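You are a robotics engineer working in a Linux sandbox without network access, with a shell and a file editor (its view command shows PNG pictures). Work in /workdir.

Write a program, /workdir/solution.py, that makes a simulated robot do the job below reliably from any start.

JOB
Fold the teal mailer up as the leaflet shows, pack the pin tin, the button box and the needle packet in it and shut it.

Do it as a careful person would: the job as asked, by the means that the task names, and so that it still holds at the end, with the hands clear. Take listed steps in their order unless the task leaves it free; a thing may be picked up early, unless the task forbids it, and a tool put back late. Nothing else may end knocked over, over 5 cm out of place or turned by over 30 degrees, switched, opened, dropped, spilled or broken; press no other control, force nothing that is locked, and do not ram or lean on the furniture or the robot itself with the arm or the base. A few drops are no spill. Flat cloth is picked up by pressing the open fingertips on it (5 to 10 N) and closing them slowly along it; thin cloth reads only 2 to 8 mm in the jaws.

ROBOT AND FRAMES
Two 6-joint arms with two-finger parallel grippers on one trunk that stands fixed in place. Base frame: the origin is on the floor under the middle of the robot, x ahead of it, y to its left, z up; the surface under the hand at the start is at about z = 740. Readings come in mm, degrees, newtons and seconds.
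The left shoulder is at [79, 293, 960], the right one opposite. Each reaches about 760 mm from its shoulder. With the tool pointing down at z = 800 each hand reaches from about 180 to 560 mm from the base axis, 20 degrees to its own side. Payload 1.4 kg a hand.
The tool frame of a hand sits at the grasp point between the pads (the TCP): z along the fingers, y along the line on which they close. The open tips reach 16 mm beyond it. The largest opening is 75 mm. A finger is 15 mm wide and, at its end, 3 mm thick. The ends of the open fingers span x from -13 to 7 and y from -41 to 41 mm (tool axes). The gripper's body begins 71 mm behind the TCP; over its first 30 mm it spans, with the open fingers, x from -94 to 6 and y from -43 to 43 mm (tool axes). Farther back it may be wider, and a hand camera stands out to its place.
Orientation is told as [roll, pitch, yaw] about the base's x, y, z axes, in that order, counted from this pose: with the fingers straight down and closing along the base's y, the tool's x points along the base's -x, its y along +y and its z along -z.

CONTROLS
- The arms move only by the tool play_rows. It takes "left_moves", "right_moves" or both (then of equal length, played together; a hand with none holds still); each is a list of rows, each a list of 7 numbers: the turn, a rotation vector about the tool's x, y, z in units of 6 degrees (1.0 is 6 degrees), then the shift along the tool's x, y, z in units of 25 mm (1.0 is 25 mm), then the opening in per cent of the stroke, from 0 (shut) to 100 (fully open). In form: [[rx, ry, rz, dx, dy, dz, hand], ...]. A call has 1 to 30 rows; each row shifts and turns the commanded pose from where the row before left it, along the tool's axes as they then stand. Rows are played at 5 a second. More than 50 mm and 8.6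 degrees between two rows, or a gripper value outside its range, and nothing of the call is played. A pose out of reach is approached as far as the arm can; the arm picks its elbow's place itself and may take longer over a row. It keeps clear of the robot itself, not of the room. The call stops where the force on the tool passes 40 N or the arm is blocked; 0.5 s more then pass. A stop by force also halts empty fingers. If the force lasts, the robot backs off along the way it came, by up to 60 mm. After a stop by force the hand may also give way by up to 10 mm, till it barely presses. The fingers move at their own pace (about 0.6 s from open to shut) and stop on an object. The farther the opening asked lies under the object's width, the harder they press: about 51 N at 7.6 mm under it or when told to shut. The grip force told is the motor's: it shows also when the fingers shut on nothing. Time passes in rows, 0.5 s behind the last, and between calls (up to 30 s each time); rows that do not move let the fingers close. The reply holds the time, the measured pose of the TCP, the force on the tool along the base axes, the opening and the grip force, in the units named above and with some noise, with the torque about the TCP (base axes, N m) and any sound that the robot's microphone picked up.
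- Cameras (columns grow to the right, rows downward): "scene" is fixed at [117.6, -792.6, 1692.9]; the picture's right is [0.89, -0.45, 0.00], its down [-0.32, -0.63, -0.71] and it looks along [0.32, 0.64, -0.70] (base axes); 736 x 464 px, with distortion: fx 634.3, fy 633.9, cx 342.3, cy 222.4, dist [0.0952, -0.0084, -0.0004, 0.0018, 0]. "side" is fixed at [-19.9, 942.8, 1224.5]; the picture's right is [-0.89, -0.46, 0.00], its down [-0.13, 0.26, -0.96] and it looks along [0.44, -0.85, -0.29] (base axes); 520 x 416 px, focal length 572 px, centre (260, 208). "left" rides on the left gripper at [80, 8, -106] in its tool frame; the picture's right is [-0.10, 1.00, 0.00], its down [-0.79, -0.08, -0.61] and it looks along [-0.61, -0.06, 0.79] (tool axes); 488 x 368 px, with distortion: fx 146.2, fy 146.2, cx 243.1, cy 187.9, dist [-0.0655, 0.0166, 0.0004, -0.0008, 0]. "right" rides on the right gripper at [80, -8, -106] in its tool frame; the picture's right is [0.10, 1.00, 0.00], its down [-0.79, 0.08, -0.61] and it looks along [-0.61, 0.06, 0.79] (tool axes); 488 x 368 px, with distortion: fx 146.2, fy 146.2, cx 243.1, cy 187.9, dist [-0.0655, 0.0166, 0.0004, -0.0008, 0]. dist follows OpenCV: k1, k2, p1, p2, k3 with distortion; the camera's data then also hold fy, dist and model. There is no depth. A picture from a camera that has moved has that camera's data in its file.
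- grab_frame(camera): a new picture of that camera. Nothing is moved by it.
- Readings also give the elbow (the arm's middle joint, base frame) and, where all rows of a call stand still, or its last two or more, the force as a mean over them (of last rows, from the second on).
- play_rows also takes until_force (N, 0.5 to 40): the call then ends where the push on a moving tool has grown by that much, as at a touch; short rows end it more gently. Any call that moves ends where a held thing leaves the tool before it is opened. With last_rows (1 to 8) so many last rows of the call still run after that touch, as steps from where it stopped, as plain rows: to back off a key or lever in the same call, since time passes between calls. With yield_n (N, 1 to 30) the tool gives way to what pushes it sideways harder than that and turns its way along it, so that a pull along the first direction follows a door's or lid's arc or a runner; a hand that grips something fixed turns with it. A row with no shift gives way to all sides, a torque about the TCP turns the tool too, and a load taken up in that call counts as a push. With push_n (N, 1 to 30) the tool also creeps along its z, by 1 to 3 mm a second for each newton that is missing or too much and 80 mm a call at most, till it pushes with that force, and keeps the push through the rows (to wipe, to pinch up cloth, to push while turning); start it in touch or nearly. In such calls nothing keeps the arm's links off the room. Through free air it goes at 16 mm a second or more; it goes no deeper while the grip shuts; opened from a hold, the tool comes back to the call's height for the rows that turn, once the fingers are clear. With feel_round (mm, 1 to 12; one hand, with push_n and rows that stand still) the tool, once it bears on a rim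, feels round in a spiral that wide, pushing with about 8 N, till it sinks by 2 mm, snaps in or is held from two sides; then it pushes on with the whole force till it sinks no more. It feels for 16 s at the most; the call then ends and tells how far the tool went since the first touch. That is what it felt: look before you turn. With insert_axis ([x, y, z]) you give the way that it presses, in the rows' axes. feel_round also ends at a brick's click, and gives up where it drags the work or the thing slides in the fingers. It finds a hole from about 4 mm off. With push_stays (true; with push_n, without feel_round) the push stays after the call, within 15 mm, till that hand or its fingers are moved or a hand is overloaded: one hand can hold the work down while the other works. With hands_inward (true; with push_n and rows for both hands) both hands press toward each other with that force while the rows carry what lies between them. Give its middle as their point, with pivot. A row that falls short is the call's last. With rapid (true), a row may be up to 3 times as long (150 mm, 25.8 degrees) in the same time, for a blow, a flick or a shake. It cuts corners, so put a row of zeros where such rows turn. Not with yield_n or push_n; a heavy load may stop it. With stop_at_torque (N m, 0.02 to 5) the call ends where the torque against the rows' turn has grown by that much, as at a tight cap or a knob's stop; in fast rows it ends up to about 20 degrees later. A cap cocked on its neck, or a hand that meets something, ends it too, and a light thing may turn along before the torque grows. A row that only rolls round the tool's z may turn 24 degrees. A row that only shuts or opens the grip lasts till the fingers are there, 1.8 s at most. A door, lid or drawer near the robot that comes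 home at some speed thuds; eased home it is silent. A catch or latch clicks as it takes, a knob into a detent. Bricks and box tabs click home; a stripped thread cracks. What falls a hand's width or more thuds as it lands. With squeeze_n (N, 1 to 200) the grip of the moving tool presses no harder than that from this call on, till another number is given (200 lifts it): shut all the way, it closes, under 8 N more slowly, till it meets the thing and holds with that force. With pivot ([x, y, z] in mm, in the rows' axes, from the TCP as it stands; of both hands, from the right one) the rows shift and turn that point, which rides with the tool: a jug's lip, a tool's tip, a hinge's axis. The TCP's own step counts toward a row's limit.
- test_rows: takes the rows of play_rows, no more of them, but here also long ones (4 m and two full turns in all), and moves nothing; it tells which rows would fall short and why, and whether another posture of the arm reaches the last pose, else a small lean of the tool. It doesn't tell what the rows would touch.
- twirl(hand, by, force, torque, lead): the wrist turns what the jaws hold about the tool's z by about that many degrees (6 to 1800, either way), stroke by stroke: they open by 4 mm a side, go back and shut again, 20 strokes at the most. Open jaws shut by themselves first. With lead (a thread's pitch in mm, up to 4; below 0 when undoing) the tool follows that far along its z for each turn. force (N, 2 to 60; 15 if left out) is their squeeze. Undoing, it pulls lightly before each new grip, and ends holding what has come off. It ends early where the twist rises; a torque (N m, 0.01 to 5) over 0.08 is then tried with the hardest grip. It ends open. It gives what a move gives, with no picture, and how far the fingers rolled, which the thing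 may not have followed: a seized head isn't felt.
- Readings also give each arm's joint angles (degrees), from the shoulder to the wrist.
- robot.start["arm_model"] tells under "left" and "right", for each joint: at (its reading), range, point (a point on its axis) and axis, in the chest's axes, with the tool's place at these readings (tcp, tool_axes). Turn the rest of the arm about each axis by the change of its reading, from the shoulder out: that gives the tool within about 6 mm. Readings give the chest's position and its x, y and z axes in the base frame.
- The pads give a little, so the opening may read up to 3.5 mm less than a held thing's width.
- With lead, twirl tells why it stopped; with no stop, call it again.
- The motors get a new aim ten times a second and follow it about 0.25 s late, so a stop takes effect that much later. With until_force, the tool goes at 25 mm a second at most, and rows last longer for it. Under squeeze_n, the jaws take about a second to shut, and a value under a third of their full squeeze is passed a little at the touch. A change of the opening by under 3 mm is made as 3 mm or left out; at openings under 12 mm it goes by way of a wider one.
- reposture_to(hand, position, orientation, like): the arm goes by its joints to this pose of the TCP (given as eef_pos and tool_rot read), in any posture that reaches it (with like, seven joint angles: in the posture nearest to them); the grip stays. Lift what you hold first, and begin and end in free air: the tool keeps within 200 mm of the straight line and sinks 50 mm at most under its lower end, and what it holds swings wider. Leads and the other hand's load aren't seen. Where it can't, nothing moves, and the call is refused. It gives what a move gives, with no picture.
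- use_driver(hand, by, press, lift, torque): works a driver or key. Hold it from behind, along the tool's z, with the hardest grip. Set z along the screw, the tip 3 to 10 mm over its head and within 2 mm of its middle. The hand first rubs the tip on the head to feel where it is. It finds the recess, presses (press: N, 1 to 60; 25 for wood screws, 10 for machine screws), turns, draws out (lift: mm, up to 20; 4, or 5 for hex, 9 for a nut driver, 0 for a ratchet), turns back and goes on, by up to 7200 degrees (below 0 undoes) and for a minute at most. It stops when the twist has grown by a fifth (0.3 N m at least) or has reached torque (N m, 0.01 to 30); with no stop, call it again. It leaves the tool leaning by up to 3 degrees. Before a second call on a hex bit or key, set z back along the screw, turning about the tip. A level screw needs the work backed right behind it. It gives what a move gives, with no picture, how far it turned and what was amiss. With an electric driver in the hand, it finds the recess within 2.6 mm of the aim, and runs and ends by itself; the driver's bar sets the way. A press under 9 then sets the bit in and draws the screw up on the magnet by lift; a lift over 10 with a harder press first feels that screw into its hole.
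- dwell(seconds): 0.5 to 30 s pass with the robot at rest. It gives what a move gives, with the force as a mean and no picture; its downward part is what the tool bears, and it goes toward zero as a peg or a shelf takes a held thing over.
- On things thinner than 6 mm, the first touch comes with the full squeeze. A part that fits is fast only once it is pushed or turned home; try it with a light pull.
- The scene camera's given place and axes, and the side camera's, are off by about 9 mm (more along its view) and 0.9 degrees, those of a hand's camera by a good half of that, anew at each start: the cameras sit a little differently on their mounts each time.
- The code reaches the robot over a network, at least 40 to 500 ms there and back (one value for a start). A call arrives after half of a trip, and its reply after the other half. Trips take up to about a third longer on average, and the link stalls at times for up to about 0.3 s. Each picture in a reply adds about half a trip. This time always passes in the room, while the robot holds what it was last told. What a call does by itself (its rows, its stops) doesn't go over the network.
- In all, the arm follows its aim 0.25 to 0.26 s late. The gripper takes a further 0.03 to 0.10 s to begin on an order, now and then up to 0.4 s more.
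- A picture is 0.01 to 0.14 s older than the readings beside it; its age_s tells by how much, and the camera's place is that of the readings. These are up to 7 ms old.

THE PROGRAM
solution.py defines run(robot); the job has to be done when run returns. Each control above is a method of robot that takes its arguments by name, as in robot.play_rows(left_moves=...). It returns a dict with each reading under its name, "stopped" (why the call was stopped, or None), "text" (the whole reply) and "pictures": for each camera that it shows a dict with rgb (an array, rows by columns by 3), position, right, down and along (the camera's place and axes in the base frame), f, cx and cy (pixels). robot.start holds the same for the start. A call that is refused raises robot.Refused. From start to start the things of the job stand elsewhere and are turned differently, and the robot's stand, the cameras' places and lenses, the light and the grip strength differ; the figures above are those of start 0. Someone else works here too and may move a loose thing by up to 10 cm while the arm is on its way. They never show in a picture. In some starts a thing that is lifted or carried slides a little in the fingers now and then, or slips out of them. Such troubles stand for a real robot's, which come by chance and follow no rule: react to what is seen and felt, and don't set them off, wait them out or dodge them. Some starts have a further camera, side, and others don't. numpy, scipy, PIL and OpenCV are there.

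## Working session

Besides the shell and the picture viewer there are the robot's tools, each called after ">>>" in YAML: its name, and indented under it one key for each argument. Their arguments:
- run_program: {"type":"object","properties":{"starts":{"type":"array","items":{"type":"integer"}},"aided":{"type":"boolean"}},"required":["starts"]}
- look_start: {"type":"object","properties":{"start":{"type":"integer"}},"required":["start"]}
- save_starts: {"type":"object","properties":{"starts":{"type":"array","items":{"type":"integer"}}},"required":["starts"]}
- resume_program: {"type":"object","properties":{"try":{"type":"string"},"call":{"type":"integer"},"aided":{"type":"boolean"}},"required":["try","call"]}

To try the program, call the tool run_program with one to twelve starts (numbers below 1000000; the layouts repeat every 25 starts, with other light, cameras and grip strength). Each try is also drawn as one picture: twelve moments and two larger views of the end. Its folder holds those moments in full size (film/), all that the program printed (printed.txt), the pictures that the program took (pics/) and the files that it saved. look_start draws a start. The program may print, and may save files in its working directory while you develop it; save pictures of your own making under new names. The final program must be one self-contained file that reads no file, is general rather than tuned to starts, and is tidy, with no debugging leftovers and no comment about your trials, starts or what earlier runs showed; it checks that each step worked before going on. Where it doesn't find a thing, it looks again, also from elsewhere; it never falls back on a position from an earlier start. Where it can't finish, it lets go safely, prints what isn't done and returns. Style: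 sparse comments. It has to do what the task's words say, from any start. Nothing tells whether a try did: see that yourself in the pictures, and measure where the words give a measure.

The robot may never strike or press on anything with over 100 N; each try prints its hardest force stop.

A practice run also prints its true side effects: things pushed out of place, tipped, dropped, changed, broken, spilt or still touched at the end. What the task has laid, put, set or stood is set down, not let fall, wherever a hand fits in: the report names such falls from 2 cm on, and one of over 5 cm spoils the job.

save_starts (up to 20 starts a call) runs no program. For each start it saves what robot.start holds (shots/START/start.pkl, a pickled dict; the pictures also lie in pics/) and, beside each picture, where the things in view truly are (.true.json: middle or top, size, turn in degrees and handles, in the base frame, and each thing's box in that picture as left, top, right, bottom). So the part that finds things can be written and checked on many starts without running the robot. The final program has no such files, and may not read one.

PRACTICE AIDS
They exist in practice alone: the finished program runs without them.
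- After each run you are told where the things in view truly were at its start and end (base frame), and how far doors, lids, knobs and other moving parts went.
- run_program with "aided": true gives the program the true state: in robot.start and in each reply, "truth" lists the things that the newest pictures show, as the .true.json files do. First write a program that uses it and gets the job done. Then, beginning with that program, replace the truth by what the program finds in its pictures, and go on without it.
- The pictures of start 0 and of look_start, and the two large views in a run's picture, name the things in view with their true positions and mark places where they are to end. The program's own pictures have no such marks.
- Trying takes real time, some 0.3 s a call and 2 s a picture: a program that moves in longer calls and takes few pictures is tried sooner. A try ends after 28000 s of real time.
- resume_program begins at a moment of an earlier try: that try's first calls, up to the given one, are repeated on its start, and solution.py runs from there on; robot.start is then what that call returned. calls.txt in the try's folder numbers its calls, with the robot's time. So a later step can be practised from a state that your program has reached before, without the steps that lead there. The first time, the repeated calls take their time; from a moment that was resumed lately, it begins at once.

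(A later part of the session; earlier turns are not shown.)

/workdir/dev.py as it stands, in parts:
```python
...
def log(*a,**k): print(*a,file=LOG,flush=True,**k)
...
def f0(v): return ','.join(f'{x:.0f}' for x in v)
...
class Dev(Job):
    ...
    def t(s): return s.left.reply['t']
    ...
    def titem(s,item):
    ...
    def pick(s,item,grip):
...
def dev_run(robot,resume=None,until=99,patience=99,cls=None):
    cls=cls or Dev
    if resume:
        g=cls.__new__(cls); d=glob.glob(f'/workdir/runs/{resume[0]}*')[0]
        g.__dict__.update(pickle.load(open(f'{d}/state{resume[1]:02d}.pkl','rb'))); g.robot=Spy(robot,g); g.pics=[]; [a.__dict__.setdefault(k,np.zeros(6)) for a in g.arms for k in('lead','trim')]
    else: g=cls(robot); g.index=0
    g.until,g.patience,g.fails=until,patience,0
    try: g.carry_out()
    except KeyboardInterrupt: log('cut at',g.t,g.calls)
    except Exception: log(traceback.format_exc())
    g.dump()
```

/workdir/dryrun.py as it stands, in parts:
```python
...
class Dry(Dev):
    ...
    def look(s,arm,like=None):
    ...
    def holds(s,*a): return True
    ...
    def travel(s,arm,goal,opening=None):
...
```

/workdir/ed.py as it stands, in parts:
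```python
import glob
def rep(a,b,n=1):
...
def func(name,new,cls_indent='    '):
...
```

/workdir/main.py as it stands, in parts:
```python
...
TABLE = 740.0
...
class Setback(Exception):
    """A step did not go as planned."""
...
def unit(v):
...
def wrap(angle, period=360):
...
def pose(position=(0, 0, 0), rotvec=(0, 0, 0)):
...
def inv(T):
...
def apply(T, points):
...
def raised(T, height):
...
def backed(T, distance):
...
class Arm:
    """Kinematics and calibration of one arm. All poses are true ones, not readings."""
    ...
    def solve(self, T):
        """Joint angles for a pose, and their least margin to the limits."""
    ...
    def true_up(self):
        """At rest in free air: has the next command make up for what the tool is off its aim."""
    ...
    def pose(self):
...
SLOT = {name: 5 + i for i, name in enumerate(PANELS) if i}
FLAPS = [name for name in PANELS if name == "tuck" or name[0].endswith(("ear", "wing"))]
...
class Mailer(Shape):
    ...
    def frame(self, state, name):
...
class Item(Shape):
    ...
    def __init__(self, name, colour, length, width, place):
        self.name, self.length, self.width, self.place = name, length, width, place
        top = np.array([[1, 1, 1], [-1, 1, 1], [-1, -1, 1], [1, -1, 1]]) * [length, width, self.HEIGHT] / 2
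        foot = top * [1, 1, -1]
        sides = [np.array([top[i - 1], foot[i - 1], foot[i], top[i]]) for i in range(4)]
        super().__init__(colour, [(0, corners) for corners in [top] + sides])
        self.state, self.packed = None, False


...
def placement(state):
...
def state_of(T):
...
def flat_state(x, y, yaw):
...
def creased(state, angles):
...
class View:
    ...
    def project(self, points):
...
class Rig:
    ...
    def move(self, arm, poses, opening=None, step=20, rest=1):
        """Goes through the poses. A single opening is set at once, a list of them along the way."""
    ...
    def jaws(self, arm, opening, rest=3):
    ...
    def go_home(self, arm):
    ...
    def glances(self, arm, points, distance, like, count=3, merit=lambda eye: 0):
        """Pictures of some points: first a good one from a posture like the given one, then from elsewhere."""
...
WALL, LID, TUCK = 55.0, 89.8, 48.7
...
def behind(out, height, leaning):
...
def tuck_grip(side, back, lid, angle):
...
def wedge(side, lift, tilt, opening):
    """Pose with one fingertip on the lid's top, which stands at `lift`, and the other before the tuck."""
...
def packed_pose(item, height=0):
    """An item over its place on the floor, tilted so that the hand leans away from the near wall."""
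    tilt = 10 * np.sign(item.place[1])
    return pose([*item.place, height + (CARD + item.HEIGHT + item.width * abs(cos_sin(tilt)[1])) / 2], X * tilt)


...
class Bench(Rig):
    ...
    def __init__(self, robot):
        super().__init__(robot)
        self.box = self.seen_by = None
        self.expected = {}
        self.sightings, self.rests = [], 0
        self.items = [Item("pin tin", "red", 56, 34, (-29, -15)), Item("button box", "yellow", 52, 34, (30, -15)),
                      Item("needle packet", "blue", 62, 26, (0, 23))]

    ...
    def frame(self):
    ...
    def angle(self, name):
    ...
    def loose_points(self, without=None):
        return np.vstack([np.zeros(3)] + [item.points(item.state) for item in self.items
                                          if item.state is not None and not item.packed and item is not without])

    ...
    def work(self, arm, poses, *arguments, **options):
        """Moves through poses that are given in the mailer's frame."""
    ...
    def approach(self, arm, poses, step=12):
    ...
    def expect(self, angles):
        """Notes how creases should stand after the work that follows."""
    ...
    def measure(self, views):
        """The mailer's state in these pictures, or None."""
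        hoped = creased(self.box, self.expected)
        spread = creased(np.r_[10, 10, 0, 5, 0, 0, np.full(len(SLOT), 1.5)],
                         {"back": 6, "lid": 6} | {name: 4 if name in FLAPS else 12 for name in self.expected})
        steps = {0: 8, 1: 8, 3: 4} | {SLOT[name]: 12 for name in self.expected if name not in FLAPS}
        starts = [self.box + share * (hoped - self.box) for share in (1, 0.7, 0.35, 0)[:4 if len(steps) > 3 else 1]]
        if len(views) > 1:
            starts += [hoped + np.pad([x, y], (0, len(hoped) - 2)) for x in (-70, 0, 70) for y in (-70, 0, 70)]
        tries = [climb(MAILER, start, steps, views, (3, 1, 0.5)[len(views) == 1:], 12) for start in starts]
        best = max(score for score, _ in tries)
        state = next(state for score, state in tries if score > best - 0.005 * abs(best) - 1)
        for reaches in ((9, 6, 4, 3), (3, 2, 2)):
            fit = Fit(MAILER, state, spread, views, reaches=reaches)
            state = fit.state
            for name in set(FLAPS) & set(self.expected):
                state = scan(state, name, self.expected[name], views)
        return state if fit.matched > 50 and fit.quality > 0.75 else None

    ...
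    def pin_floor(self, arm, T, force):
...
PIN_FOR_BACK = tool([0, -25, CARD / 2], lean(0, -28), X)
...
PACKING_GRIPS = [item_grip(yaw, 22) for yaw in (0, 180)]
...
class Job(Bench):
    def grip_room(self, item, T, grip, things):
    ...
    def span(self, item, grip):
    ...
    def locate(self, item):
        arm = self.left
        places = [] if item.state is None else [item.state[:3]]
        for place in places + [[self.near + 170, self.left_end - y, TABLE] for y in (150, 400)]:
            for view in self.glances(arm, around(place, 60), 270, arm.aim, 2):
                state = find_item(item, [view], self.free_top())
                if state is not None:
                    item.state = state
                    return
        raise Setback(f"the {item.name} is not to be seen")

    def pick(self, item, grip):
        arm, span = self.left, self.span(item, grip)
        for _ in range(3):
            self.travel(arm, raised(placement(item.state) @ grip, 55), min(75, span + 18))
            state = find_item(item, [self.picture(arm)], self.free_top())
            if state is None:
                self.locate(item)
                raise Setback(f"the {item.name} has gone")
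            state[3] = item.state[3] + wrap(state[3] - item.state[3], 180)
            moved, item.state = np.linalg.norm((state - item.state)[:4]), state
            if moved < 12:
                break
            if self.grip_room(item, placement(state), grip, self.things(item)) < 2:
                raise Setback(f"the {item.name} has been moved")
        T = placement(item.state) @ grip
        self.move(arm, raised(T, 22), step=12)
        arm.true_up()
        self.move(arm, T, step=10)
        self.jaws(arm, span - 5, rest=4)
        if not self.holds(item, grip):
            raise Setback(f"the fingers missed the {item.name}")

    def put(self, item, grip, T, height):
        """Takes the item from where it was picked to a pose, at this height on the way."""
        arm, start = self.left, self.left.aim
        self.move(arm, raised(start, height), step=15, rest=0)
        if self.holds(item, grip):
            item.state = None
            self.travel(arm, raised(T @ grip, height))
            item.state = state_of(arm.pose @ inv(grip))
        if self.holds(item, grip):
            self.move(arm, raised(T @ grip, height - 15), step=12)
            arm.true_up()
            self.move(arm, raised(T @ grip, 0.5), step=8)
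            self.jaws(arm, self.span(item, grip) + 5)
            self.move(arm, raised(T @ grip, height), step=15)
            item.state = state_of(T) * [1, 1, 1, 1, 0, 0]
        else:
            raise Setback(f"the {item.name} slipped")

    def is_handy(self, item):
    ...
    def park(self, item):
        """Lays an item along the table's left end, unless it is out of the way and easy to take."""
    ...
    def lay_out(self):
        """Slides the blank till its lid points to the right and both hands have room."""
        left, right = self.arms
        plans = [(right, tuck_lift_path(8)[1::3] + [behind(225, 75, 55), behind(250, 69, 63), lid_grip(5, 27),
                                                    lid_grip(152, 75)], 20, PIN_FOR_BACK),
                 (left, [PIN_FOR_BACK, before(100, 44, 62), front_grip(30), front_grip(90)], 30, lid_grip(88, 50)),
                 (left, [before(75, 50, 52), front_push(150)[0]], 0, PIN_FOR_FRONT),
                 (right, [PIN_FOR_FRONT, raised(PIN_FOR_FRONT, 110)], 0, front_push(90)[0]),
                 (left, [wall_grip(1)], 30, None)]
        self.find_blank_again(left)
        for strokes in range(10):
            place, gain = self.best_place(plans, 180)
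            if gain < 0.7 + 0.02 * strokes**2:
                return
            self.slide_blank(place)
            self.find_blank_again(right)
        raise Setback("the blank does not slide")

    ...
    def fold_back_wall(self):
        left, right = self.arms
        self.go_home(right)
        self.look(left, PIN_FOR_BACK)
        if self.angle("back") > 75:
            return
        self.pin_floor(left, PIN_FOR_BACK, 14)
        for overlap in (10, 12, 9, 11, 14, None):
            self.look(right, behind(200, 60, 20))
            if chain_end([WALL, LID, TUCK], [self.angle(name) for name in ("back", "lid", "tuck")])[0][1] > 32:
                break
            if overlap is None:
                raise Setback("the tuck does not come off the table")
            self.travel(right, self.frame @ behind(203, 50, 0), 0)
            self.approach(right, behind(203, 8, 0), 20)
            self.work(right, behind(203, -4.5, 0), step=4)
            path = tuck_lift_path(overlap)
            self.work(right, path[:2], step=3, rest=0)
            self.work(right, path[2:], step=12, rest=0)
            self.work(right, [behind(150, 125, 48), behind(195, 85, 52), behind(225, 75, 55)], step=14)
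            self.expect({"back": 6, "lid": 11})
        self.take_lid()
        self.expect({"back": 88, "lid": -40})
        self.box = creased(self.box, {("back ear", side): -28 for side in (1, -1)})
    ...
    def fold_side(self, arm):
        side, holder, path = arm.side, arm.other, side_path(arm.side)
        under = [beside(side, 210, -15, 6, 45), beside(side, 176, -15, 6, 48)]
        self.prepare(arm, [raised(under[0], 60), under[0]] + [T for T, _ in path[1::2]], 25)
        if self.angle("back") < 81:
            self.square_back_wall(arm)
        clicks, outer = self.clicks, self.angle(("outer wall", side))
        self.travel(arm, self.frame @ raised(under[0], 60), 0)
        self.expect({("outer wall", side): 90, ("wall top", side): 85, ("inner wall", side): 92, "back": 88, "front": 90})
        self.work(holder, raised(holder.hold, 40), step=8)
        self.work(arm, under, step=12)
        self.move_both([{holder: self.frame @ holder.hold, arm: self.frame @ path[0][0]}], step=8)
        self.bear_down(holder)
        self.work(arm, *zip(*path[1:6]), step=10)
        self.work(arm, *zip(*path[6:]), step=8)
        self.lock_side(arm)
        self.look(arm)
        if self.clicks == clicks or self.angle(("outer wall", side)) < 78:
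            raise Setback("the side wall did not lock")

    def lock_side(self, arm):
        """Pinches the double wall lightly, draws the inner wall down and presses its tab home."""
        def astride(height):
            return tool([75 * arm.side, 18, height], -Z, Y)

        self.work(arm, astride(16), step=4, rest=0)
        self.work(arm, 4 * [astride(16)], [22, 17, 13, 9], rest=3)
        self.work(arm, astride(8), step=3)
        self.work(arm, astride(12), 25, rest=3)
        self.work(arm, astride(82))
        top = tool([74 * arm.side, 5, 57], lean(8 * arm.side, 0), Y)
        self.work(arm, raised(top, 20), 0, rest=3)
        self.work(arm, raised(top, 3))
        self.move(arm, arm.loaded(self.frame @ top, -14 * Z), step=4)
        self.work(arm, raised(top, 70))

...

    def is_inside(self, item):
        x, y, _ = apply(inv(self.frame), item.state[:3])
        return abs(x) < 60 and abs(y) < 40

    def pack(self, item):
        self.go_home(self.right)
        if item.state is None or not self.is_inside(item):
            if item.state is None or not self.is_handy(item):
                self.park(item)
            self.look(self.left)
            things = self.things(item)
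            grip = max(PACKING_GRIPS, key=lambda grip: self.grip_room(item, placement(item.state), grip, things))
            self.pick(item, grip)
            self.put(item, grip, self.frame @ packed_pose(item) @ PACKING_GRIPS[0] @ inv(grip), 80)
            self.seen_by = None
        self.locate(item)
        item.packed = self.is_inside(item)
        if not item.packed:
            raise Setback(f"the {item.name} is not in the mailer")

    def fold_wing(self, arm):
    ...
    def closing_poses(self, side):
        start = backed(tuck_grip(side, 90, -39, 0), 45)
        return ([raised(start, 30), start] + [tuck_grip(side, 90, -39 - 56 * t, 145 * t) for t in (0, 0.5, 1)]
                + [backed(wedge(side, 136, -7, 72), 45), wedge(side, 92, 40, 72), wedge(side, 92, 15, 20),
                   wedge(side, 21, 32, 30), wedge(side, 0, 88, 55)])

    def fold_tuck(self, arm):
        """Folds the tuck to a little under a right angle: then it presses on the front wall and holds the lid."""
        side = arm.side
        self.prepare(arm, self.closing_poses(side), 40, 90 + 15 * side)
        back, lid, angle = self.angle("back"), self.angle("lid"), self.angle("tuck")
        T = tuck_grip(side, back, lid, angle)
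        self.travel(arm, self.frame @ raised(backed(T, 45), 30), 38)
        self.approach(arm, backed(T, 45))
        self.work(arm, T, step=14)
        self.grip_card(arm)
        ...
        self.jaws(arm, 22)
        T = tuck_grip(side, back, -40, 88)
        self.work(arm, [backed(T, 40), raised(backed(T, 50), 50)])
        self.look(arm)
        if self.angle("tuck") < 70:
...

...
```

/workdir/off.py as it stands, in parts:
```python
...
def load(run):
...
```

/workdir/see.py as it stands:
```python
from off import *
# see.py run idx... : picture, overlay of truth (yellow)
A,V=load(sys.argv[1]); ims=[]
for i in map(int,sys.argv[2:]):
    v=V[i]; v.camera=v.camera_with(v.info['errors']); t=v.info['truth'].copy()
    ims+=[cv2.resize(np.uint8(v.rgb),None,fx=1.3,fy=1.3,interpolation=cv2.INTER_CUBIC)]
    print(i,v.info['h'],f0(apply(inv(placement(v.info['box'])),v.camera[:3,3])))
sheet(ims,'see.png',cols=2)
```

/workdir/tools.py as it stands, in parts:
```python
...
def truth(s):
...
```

View /workdir/runs/065_start0/film.png

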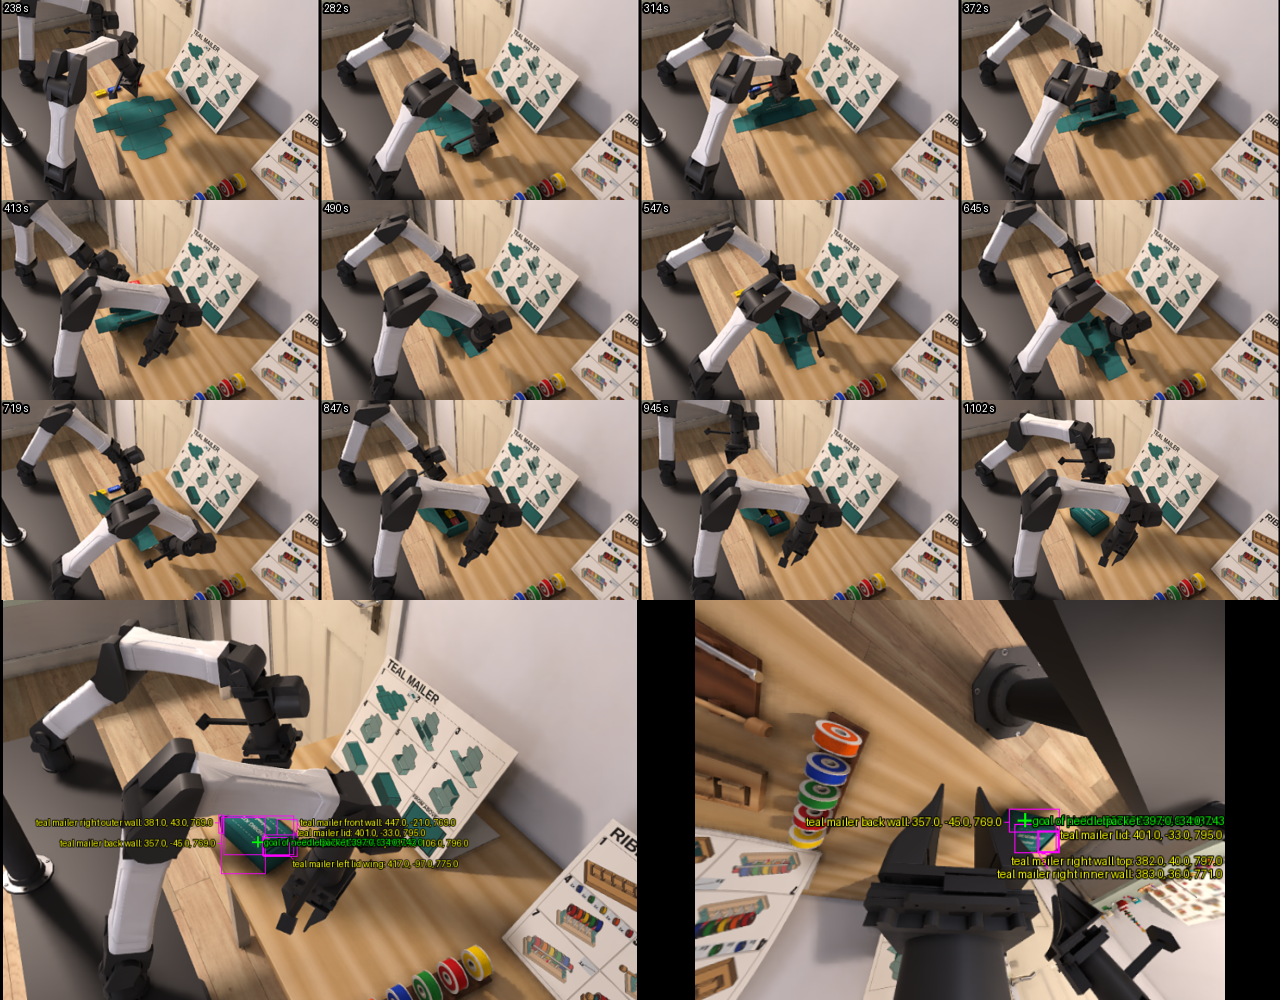

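```bash
cd /workdir && cat off.py | head -30; python3 - <<'E'
from off import *
A,V=load('065')
for i in range(14,27):
    v=V[i]; t=v.info['truth']; B=inv(placement(t))
    print(i,v.info['h'][0],f0(t[[0,1,3]]),[ (k[:3],f0(apply(B,x[:3])),round(wrap(x[3]-t[3],180))) for k,x in v.info['items'].items() if k[:3] in('pin','but','nee')])
E
python3 see.py 065 16 20 24 25
```

```text
import sys,os,glob,pickle; sys.path.insert(0,'/workdir'); os.chdir('/workdir/tmp')
from dev import *
import tools
def load(run):
    d=sorted(glob.glob(f'/workdir/runs/{run}*'))[0] if not os.path.isdir(str(run)) else run
    D=pickle.load(open(d+'/pics.pkl','rb')); st=tools.load(0); A={h:Arm(h,st) for h in('left','right')}; V=[]
    A['left'].other,A['right'].other=A['right'],A['left']
    for h in A: A[h].mount=D['mount'][h]; A[h].errors=np.r_[D['errors'][h],np.zeros(6)][:18]*(len(D['errors'][h])==18); A[h].base=A[h].base_with(A[h].errors)
    for p in D['pics']:
        a=A[p['h']]; a.reply=p['r']; v=View(a,p['p']); v.info=p; V.append(v)
    return A,V
def sheet(ims,name,cols=3,scale=1):
    ims=[cv2.resize(np.uint8(i),None,fx=scale,fy=scale,interpolation=cv2.INTER_AREA if scale<1 else cv2.INTER_CUBIC) for i in ims]; ims+=[ims[0]*0]*(-len(ims)%cols)
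    cv2.imwrite('/workdir/tmp/'+name,np.vstack([np.hstack(ims[i:i+cols]) for i in range(0,len(ims),cols)])[...,::-1])
def draw(v,shape,state,col=(255,255,0),im=None,s=1):
    im=cv2.resize(np.uint8(v.rgb),None,fx=s,fy=s,interpolation=cv2.INTER_CUBIC) if im is None else im
    m,px,ch=v.render(shape,state); px=(px+.5)*s-.5
    for i in ch: cv2.line(im,tuple(np.int32(px[i]*16)),tuple(np.int32(px[shape.next[i]]*16)),col,1,cv2.LINE_AA,4)
    return im

def survey(run):
    A,V=load(run); g=Job.__new__(Job); g.arms=g.left,g.right=[A['left'],A['right']]; g.box=None; g.sightings=[]; g.rests=0; g.settle=lambda:None
    for v in V: v.camera=v.camera_with(v.arm.errors); g.sight_blank(v)
    for a in g.arms: a.tip_in_camera=find_fingertips(a,[v for v in V if v.arm is a])
    g.box=calibrate(g.arms,g.sightings)
    for v in V: v.camera=v.camera_with(v.arm.errors)
    return g,V
def saved(n):
    box,V=pickle.load(open(f'/workdir/tmp/sv_start{n}.pkl','rb')); out=[]
    for v in V:
14 l 397,-38,93 [('pin', '213,-139,6', 76), ('but', '235,40,6', 87), ('nee', '230,-32,6', 88)]
15 l 397,-38,93 [('pin', '213,-139,6', 76), ('but', '235,40,6', 87), ('nee', '230,-32,6', 88)]
16 l 402,-38,93 [('pin', '-28,-14,10', -2), ('but', '236,45,6', 87), ('nee', '230,-27,6', 88)]
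17 l 402,-38,93 [('pin', '-28,-14,10', -2), ('but', '236,45,6', 87), ('nee', '230,-27,6', 88)]
18 l 402,-38,93 [('pin', '-28,-14,10', -2), ('but', '236,45,6', 87), ('nee', '230,-27,6', 88)]
19 l 403,-38,92 [('pin', '-27,-13,10', -1), ('but', '31,-15,10', 1), ('nee', '230,-22,6', 89)]
20 l 403,-38,92 [('pin', '-27,-13,10', -1), ('but', '31,-15,10', 1), ('nee', '230,-22,6', 89)]
21 l 403,-38,92 [('pin', '-27,-13,10', -1), ('but', '31,-15,10', 1), ('nee', '230,-22,6', 89)]
22 l 403,-38,92 [('pin', '-27,-13,10', -1), ('but', '31,-15,10', 1), ('nee', '230,-22,6', 89)]
23 l 403,-38,92 [('pin', '-29,-16,10', 0), ('but', '31,-15,10', 1), ('nee', '-0,16,10', 1)]
24 l 403,-38,92 [('pin', '-29,-16,10', 0), ('but', '31,-15,10', 1), ('nee', '-0,16,10', 1)]
25 l 403,-38,92 [('pin', '-29,-16,10', 0), ('but', '31,-15,10', 1), ('nee', '-0,16,10', 1)]
26 r 407,-40,120 [('pin', '-28,-16,10', -1), ('but', '33,-15,10', 1), ('nee', '-1,17,10', 1)]
16 left -2,-70,233
20 left 184,41,178
24 left -62,115,233
25 left 14,153,240
```

View /workdir/tmp/see.png

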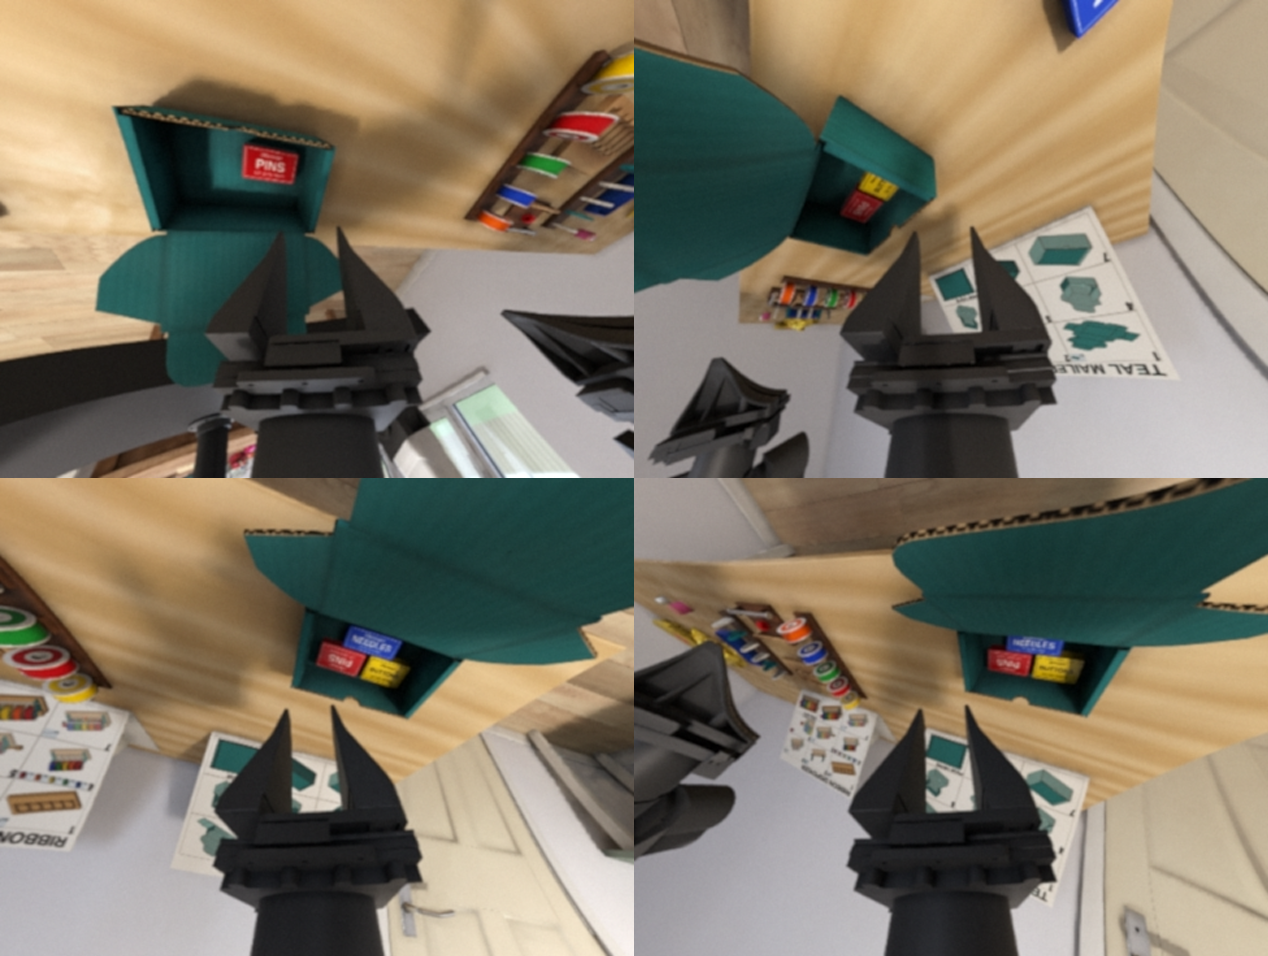

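```bash
cd /workdir && python3 - <<'E'
from ed import *
# locked creases
rep("        self.expected = {}\n","        self.expected, self.locked = {}, {}\n")
rep("""        hoped = creased(self.box, self.expected)
        spread = creased(np.r_[10, 10, 0, 5, 0, 0, np.full(len(SLOT), 1.5)],
                         {"back": 6, "lid": 6} | {name: 4 if name in FLAPS else 12 for name in self.expected})
""","""        hoped = creased(self.box, self.expected)
        spread = creased(np.r_[10, 10, 0, 5, 0, 0, np.full(len(SLOT), 1.5)],
                         {"back": 6, "lid": 6} | {name: 4 if name in FLAPS else 12 for name in self.expected}
                         | dict.fromkeys(self.locked, 0))
""")
rep("""            raise Setback("the side wall did not lock")
""","""            raise Setback("the side wall did not lock")
        self.locked |= folded | {(ear, side): 90 for ear in ("front ear", "back ear")}
        self.box = creased(self.box, self.locked)
""")
rep("""        clicks, outer = self.clicks, self.angle(("outer wall", side))
""","""        clicks, folded = self.clicks, {("outer wall", side): 90, ("wall top", side): 90, ("inner wall", side): 89}
""")
rep("""self.expect({("outer wall", side): 90, ("wall top", side): 85, ("inner wall", side): 92, "back": 88, "front": 90})""",
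    """self.expect({name: angle for name, angle in (folded | {"back": 89, "front": 89}).items() if name not in self.locked})""")
rep("""        self.locked |= folded | {(ear, side): 90 for ear in ("front ear", "back ear")}
""","""        self.locked |= folded | {("front ear", side): 90, ("back ear", side): 90, "front": 89, "back": 89}
""")
rep("""        self.work(arm, raised(top, 20), 0, rest=3)
        self.work(arm, raised(top, 3))
""","""        self.work(arm, raised(top, 20), 0, rest=3)
        arm.true_up()
        self.approach(arm, raised(top, 7))
""")
rep("""        self.travel(arm, self.frame @ raised(under[0], 60), 0)
""","""        self.travel(arm, self.frame @ raised(under[0], 60), 0)
""")
# packing
rep("(-29, -15))","(-30, -18))"); rep("(30, -15))","(31, -18))"); rep("(0, 23))","(0, 26))")
rep("tilt = 10 * np.sign","tilt = 13 * np.sign")
func('put','''
    def put(self, item, grip, T, height, inward=np.zeros(3)):
        """Takes the item to a pose, at this height on the way; it comes down a little inward of it."""
        arm, goal = self.left, T @ grip
        self.move(arm, raised(arm.aim, height), step=15, rest=0)
        if self.holds(item, grip):
            self.travel(arm, pose(inward) @ raised(goal, height))
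        if self.holds(item, grip):
            self.move(arm, pose(inward) @ raised(goal, 26), step=12)
            arm.true_up()
        item.state = state_of(arm.pose @ inv(grip))
        if not self.holds(item, grip):
            raise Setback(f"the {item.name} slipped")
        self.move(arm, [raised(goal, 20), raised(goal, 0.5)], step=7)
        self.jaws(arm, self.span(item, grip) + 5)
        self.move(arm, [raised(goal, 18), pose(inward) @ raised(goal, height)], step=15)
        item.state = state_of(T) * [1, 1, 1, 1, 0, 0]
''')
rep("""        arm, goal = self.left, T @ grip
        self.move(arm, raised(arm.aim, height), step=15, rest=0)
""","""        arm, goal, item.state = self.left, T @ grip, None
        self.move(arm, raised(arm.aim, height), step=15, rest=0)
""")
rep("""        item.state = state_of(arm.pose @ inv(grip))
        if not self.holds(item, grip):
            raise""","""        if not self.holds(item, grip):
            raise""")
func('is_inside','''
    def is_inside(self, item):
        """Looks into the mailer for the item's colour."""
        def steep(eye):
            return 2 * unit(eye - self.box[:3] + self.frame[:3, 1] * 50)[2]

        rim = apply(self.frame, [[66 * x, 42 * y, WALL] for x, y in ((1, 1), (-1, 1), (-1, -1), (1, -1))])
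        for view in self.glances(self.left, rim, 190, self.left.aim, 2, steep):
            mask = cv2.fillPoly(np.zeros(view.rgb.shape[:2], np.uint8), [view.project(rim).astype(np.int32)], 1)
            if (view.evidence[item.colour][mask > 0] > 0).sum() > 80:
                return True
        return False
''')
func('pack','''
    def pack(self, item):
        self.go_home(self.right)
        self.look(self.left)
        if item.state is not None or not self.is_inside(item):
            if item.state is None or not self.is_handy(item):
                self.park(item)
            things = self.things(item)
            grip = max(PACKING_GRIPS, key=lambda grip: self.grip_room(item, placement(item.state), grip, things))
            self.pick(item, grip)
            self.put(item, grip, self.frame @ packed_pose(item) @ PACKING_GRIPS[0] @ inv(grip), 80,
                     -8 * np.sign(item.place[1]) * self.frame[:3, 1])
            item.state = self.seen_by = None
            if not self.is_inside(item):
                raise Setback(f"the {item.name} is not in the mailer")
''')
rep("""        self.state, self.packed = None, False
""","""        self.state = None
""")
rep("if item.state is not None and not item.packed and item is not without","if item.state is not None and item is not without")
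rep("""        places = [] if item.state is None else [item.state[:3]]
        for place in places + [[self.near + 170, self.left_end - y, TABLE] for y in (150, 400)]:
""","""        below = [*arm.pose[:2, 3], TABLE] if item.state is None else item.state[:3]
        for place in [below] + [[self.near + 170, self.left_end - y, TABLE] for y in (150, 400)]:
""")
# blank moved
rep("""        self.go_home(right)
        self.look(left, PIN_FOR_BACK)
        if self.angle("back") > 75:
            return
        self.pin_floor(left, PIN_FOR_BACK, 14)
        for overlap in (10, 12, 9, 11, 14, None):
            self.look(right, behind(200, 60, 20))
""","""        self.go_home(right)
        planned = self.frame
        self.look(left, PIN_FOR_BACK)
        if self.angle("back") > 75:
            return
        if np.linalg.norm(self.box[:3] - planned[:3, 3]) > 25 and max(self.box[6:]) < 20:
            self.lay_out()
            self.go_home(right)
        self.pin_floor(left, PIN_FOR_BACK, 14)
        for overlap in (10, 12, 9, 11, 14, None):
            self.look(right, behind(200, 60, 20))
            if np.linalg.norm((left.hold - PIN_FOR_BACK)[:2, 3]) > 18:
                raise Setback("the blank has been moved")
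""")
rep("""        planned = self.frame
        self.look(left, PIN_FOR_BACK)""","""        self.look(left, PIN_FOR_BACK)""")
rep("np.linalg.norm(self.box[:3] - planned[:3, 3]) > 25 and","np.linalg.norm(self.box[:2] - self.laid_at) > 25 and")
rep("""            if gain < 0.7 + 0.02 * strokes**2:
                return
""","""            if gain < 0.7 + 0.02 * strokes**2:
                self.laid_at = self.box[:2]
                return
""")
rep("self.box = self.seen_by = None\n","self.box = self.seen_by = self.laid_at = None\n")
E
grep -n "packed\b\|is_inside" dryrun.py dev.py fake.py | head; cat dryrun.py | head -70
```

```text
import sys,os,time,traceback; sys.path.insert(0,'/workdir'); os.chdir('/workdir/tmp')
from fake import *
from dev import *
import main
LAY={0:(300,230),1:(200,230),3:(350,180),5:(200,180),8:(350,330),14:(300,280),19:(250,180),21:(150,230)}
NAMES='far reel plat hous table other things joint'.split()
class Dry(Dev):
    def survey(s):
        for a in s.arms: s.travel(a,s.home_pose(a),75)
        s.box=s.truth.copy(); s.box[6:]=0; s.near,s.left_end=LAY[s.n]; s.far=np.full(GRID.shape[1],s.near+(330. if s.n==8 else 400.)); s.right_end=s.left_end-690+24
        if s.n==8: s.far[GRID[0,:,1]>200]=760
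        s.middle=min(s.left_end-300,0)
        for it in s.items:
            t=[v for k,v in s.titems.items() if it.name in k][0]; it.state=np.array([t[0],t[1],748,t[3],0,0.]); it.true=it.state.copy()
    def look(s,arm,like=None):
        if s.seen_by is arm: return
        Job.look(s,arm,like); s.looks+=1
    def measure(s,views): return creased(s.box,s.expected)
    def picture(s,arm): return None
    def sight_blank(s,v): return True
    def find_blank_again(s,arm):
        Job.find_blank_again(s,arm); print('    blank at',f0(s.box[[0,1,3]]))
    def check_grip(s,arm): pass
    def holds(s,*a): return True
    def lock_side(s,arm): super().lock_side(arm); s.clicks+=1
    def locate(s,item): Job.locate(s,item)
    def carry(s,arm,place): print('    carry',arm.name,f0(s.box[[0,1,3]]),'->',f0(place)); super().carry(arm,place)
    def travel(s,arm,goal,opening=None):
        s.free=True; super().travel(arm,goal,opening); s.free=False
    def put(s,item,grip,T,h): print('    put',item.name,f0(item.state[[0,1,3]]),'->',f0(state_of(T)[[0,1,3]])); s.cur=item; super().put(item,grip,T,h)
main.find_item=lambda item,views,t:item.state.copy()
def go(n):
    R=Fake(n); g=Dry(R); g.n=n; g.index=0; g.looks=0; g.free=False; low={}; cache={}
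    def watch(hs):
        for h in hs:
            a=g.arms[h=='right']; o=a.other
            key=(None if g.box is None else g.box.tobytes(),str(g.expected),str([i.state for i in g.items]))
            if cache.get('k')!=key: cache.update(k=key,t=g.things(),l=cKDTree(g.loose_points()))
            m=g.margins(a,R.T[h],R.w[h],o.spheres(R.T[o.name],R.w[o.name]),cache['t'] if g.free else cache['l'])
            for k,v in zip(NAMES,m): k=h[0]+('~' if g.free else ':')+k; low[k]=min(low.get(k,99),v)
    R.watch=watch; print('== start',n)
    for name,step,*args in g.steps():
        low.clear(); t0=R.t; c0=time.time(); l0=g.looks
        try: step(*args)
        except Exception: print(name,traceback.format_exc()); return
        print(f'{name[:28]:28s} {R.t-t0:4.0f}s cpu{time.time()-c0:3.0f} looks{g.looks-l0}',' '.join(f'{k}={v:.0f}' for k,v in low.items() if v<10))
    print('total',R.t)
for n in map(int,sys.argv[1:]): go(n)
```

```bash
cd /workdir && python3 - <<'E'
from ed import *
rep("""        below = [*arm.pose[:2, 3], TABLE] if item.state is None else item.state[:3]
        for place in [below] + [[self.near + 170, self.left_end - y, TABLE] for y in (150, 400)]:
""","""        places = [] if item.state is None else [item.state[:3]]
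        for place in places + [[self.near + 170, self.left_end - y, TABLE] for y in (130, 380)]:
""")
s=open('dryrun.py').read()
s=s.replace("def put(s,item,grip,T,h):","def is_inside(s,item): Job.is_inside(s,item) if 0 else 0; return item is s.__dict__.get('cur') and len(s.locked)>0 and item.state is None\n    def put(s,item,grip,T,h,*a):").replace("super().put(item,grip,T,h)","super().put(item,grip,T,h,*a)")
open('dryrun.py','w').write(s)
s=open('dev.py').read()
s=s.replace("    def survey(s):","""    def is_inside(s,item):
        r=super().is_inside(item); t=s.titem(item)
        log('  inside',item.name[:3],r,f0(apply(inv(placement(s.truth)),t[:3]))+' yaw%.0f tilt%.0f'%(wrap(t[3]-s.truth[3],180),t[4] or 0) if t else ''); return r
    def survey(s):""")
s=s.replace("[a.__dict__.setdefault(k,np.zeros(6)) for a in g.arms for k in('lead','trim')]","g.__dict__.setdefault('locked',{})")
open('dev.py','w').write(s)
E
time ./dr 0 8
```

```text
== start 0
total 924.2000000000413
== start 8
fold the back wall 88s cpu 3 looks4 l:table=-5 r:reel=-1
fold the tuck 44s cpu 3 looks2 l~joint=1 l:other=3 l:joint=-20
total 890.8000000000371
real	1m41.802s
user	1m32.044s
sys	0m9.845s
```

```bash
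cd /workdir && python3 dryrun.py 8 2>&1 | tail -12 | cut -c1-200; cat > tmp/t1.py <<'E'
import sys; sys.path.insert(0,'/workdir')
from off import *
st=tools.load(0); a=Arm('left',st)
import sys
fr=placement(flat_state(*map(float,sys.argv[1:4])))
T=tuck_grip(1,90,-40,88)
for n,P in [('start',raised(backed(tuck_grip(1,90,-39,0),45),30))]+[(t,tuck_grip(1,90,-39-56*t,145*t)) for t in np.linspace(0,1,6)]+[('ret',tuck_grip(1,90,-75,115)),('ret',T),('b',backed(T,40)),('up',raised(backed(T,50),50))]:
    q,m=a.solve(fr@P); print(n,f0(q),round(m))
E
```

```text
pack the button box            45s cpu  2 looks1 
    put needle packet 605,240,0 -> 411,67,-86
pack the needle packet         26s cpu  1 looks1 l:things=9
    carry left 437,69,94 -> 443,67,120
fold the right wing            54s cpu  3 looks3 
    carry left 443,67,120 -> 448,68,90
    carry right 448,68,90 -> 449,69,60
fold the left wing             75s cpu  4 looks3 
    carry right 449,69,60 -> 423,65,108
fold the tuck                  44s cpu  3 looks2 l~joint=1 l:other=3 l:joint=-20
shut the lid                   43s cpu  2 looks1 
total 890.8000000000371
```

```bash
cd /workdir && python3 tmp/t1.py 423 65 108; python3 tmp/t1.py 401 -38 106
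```

```text
start 68,-16,137,18,119,-27 38
0.0 63,-3,142,-2,116,-31 33
0.2 54,-3,135,10,97,-26 40
0.4 45,3,129,18,78,-25 46
0.6000000000000001 36,13,121,25,61,-26 54
0.8 29,27,111,35,46,-31 44
1.0 24,45,96,51,33,-39 31
ret 26,33,103,46,40,-34 38
ret 21,41,82,71,35,-43 17
b 17,43,74,83,37,-50 5
up 16,42,63,96,37,-52 -8
start 78,3,119,20,124,-20 54
0.0 74,14,122,4,122,-24 53
0.2 67,13,118,13,103,-18 57
0.4 58,15,114,18,84,-15 61
0.6000000000000001 50,22,109,22,66,-14 64
0.8 43,33,102,26,48,-14 46
1.0 37,48,91,36,33,-18 31
ret 40,37,96,34,41,-16 39
ret 35,43,78,56,34,-23 32
b 30,44,71,68,34,-31 20
up 29,43,60,82,34,-32 6
```

```bash
cd /workdir && python3 - <<'E'
from ed import *
rep("""        T = tuck_grip(side, back, -40, 88)
        self.work(arm, [backed(T, 40), raised(backed(T, 50), 50)])
""","""        self.work(arm, backed(tuck_grip(side, back, -40, 88), 45))
""")
rep("""                + [backed(wedge(side, 136, -7, 72), 45), wedge(side, 92, 40, 72), wedge(side, 92, 15, 20),
                   wedge(side, 21, 32, 30), wedge(side, 0, 88, 55)])""","""                + [backed(tuck_grip(side, 90, -40, 88), 45), backed(wedge(side, 136, -7, 72), 45),
                   wedge(side, 92, 40, 72), wedge(side, 92, 15, 20), wedge(side, 21, 32, 30), wedge(side, 0, 88, 55)])""")
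E
./dr 8; ./sol "patience=2"; python3 -m pyflakes main.py 2>/dev/null | head
```

```text
== start 8
fold the back wall 88s cpu 4 looks4 l:table=-5 r:reel=-1
total 889.2000000000368
```

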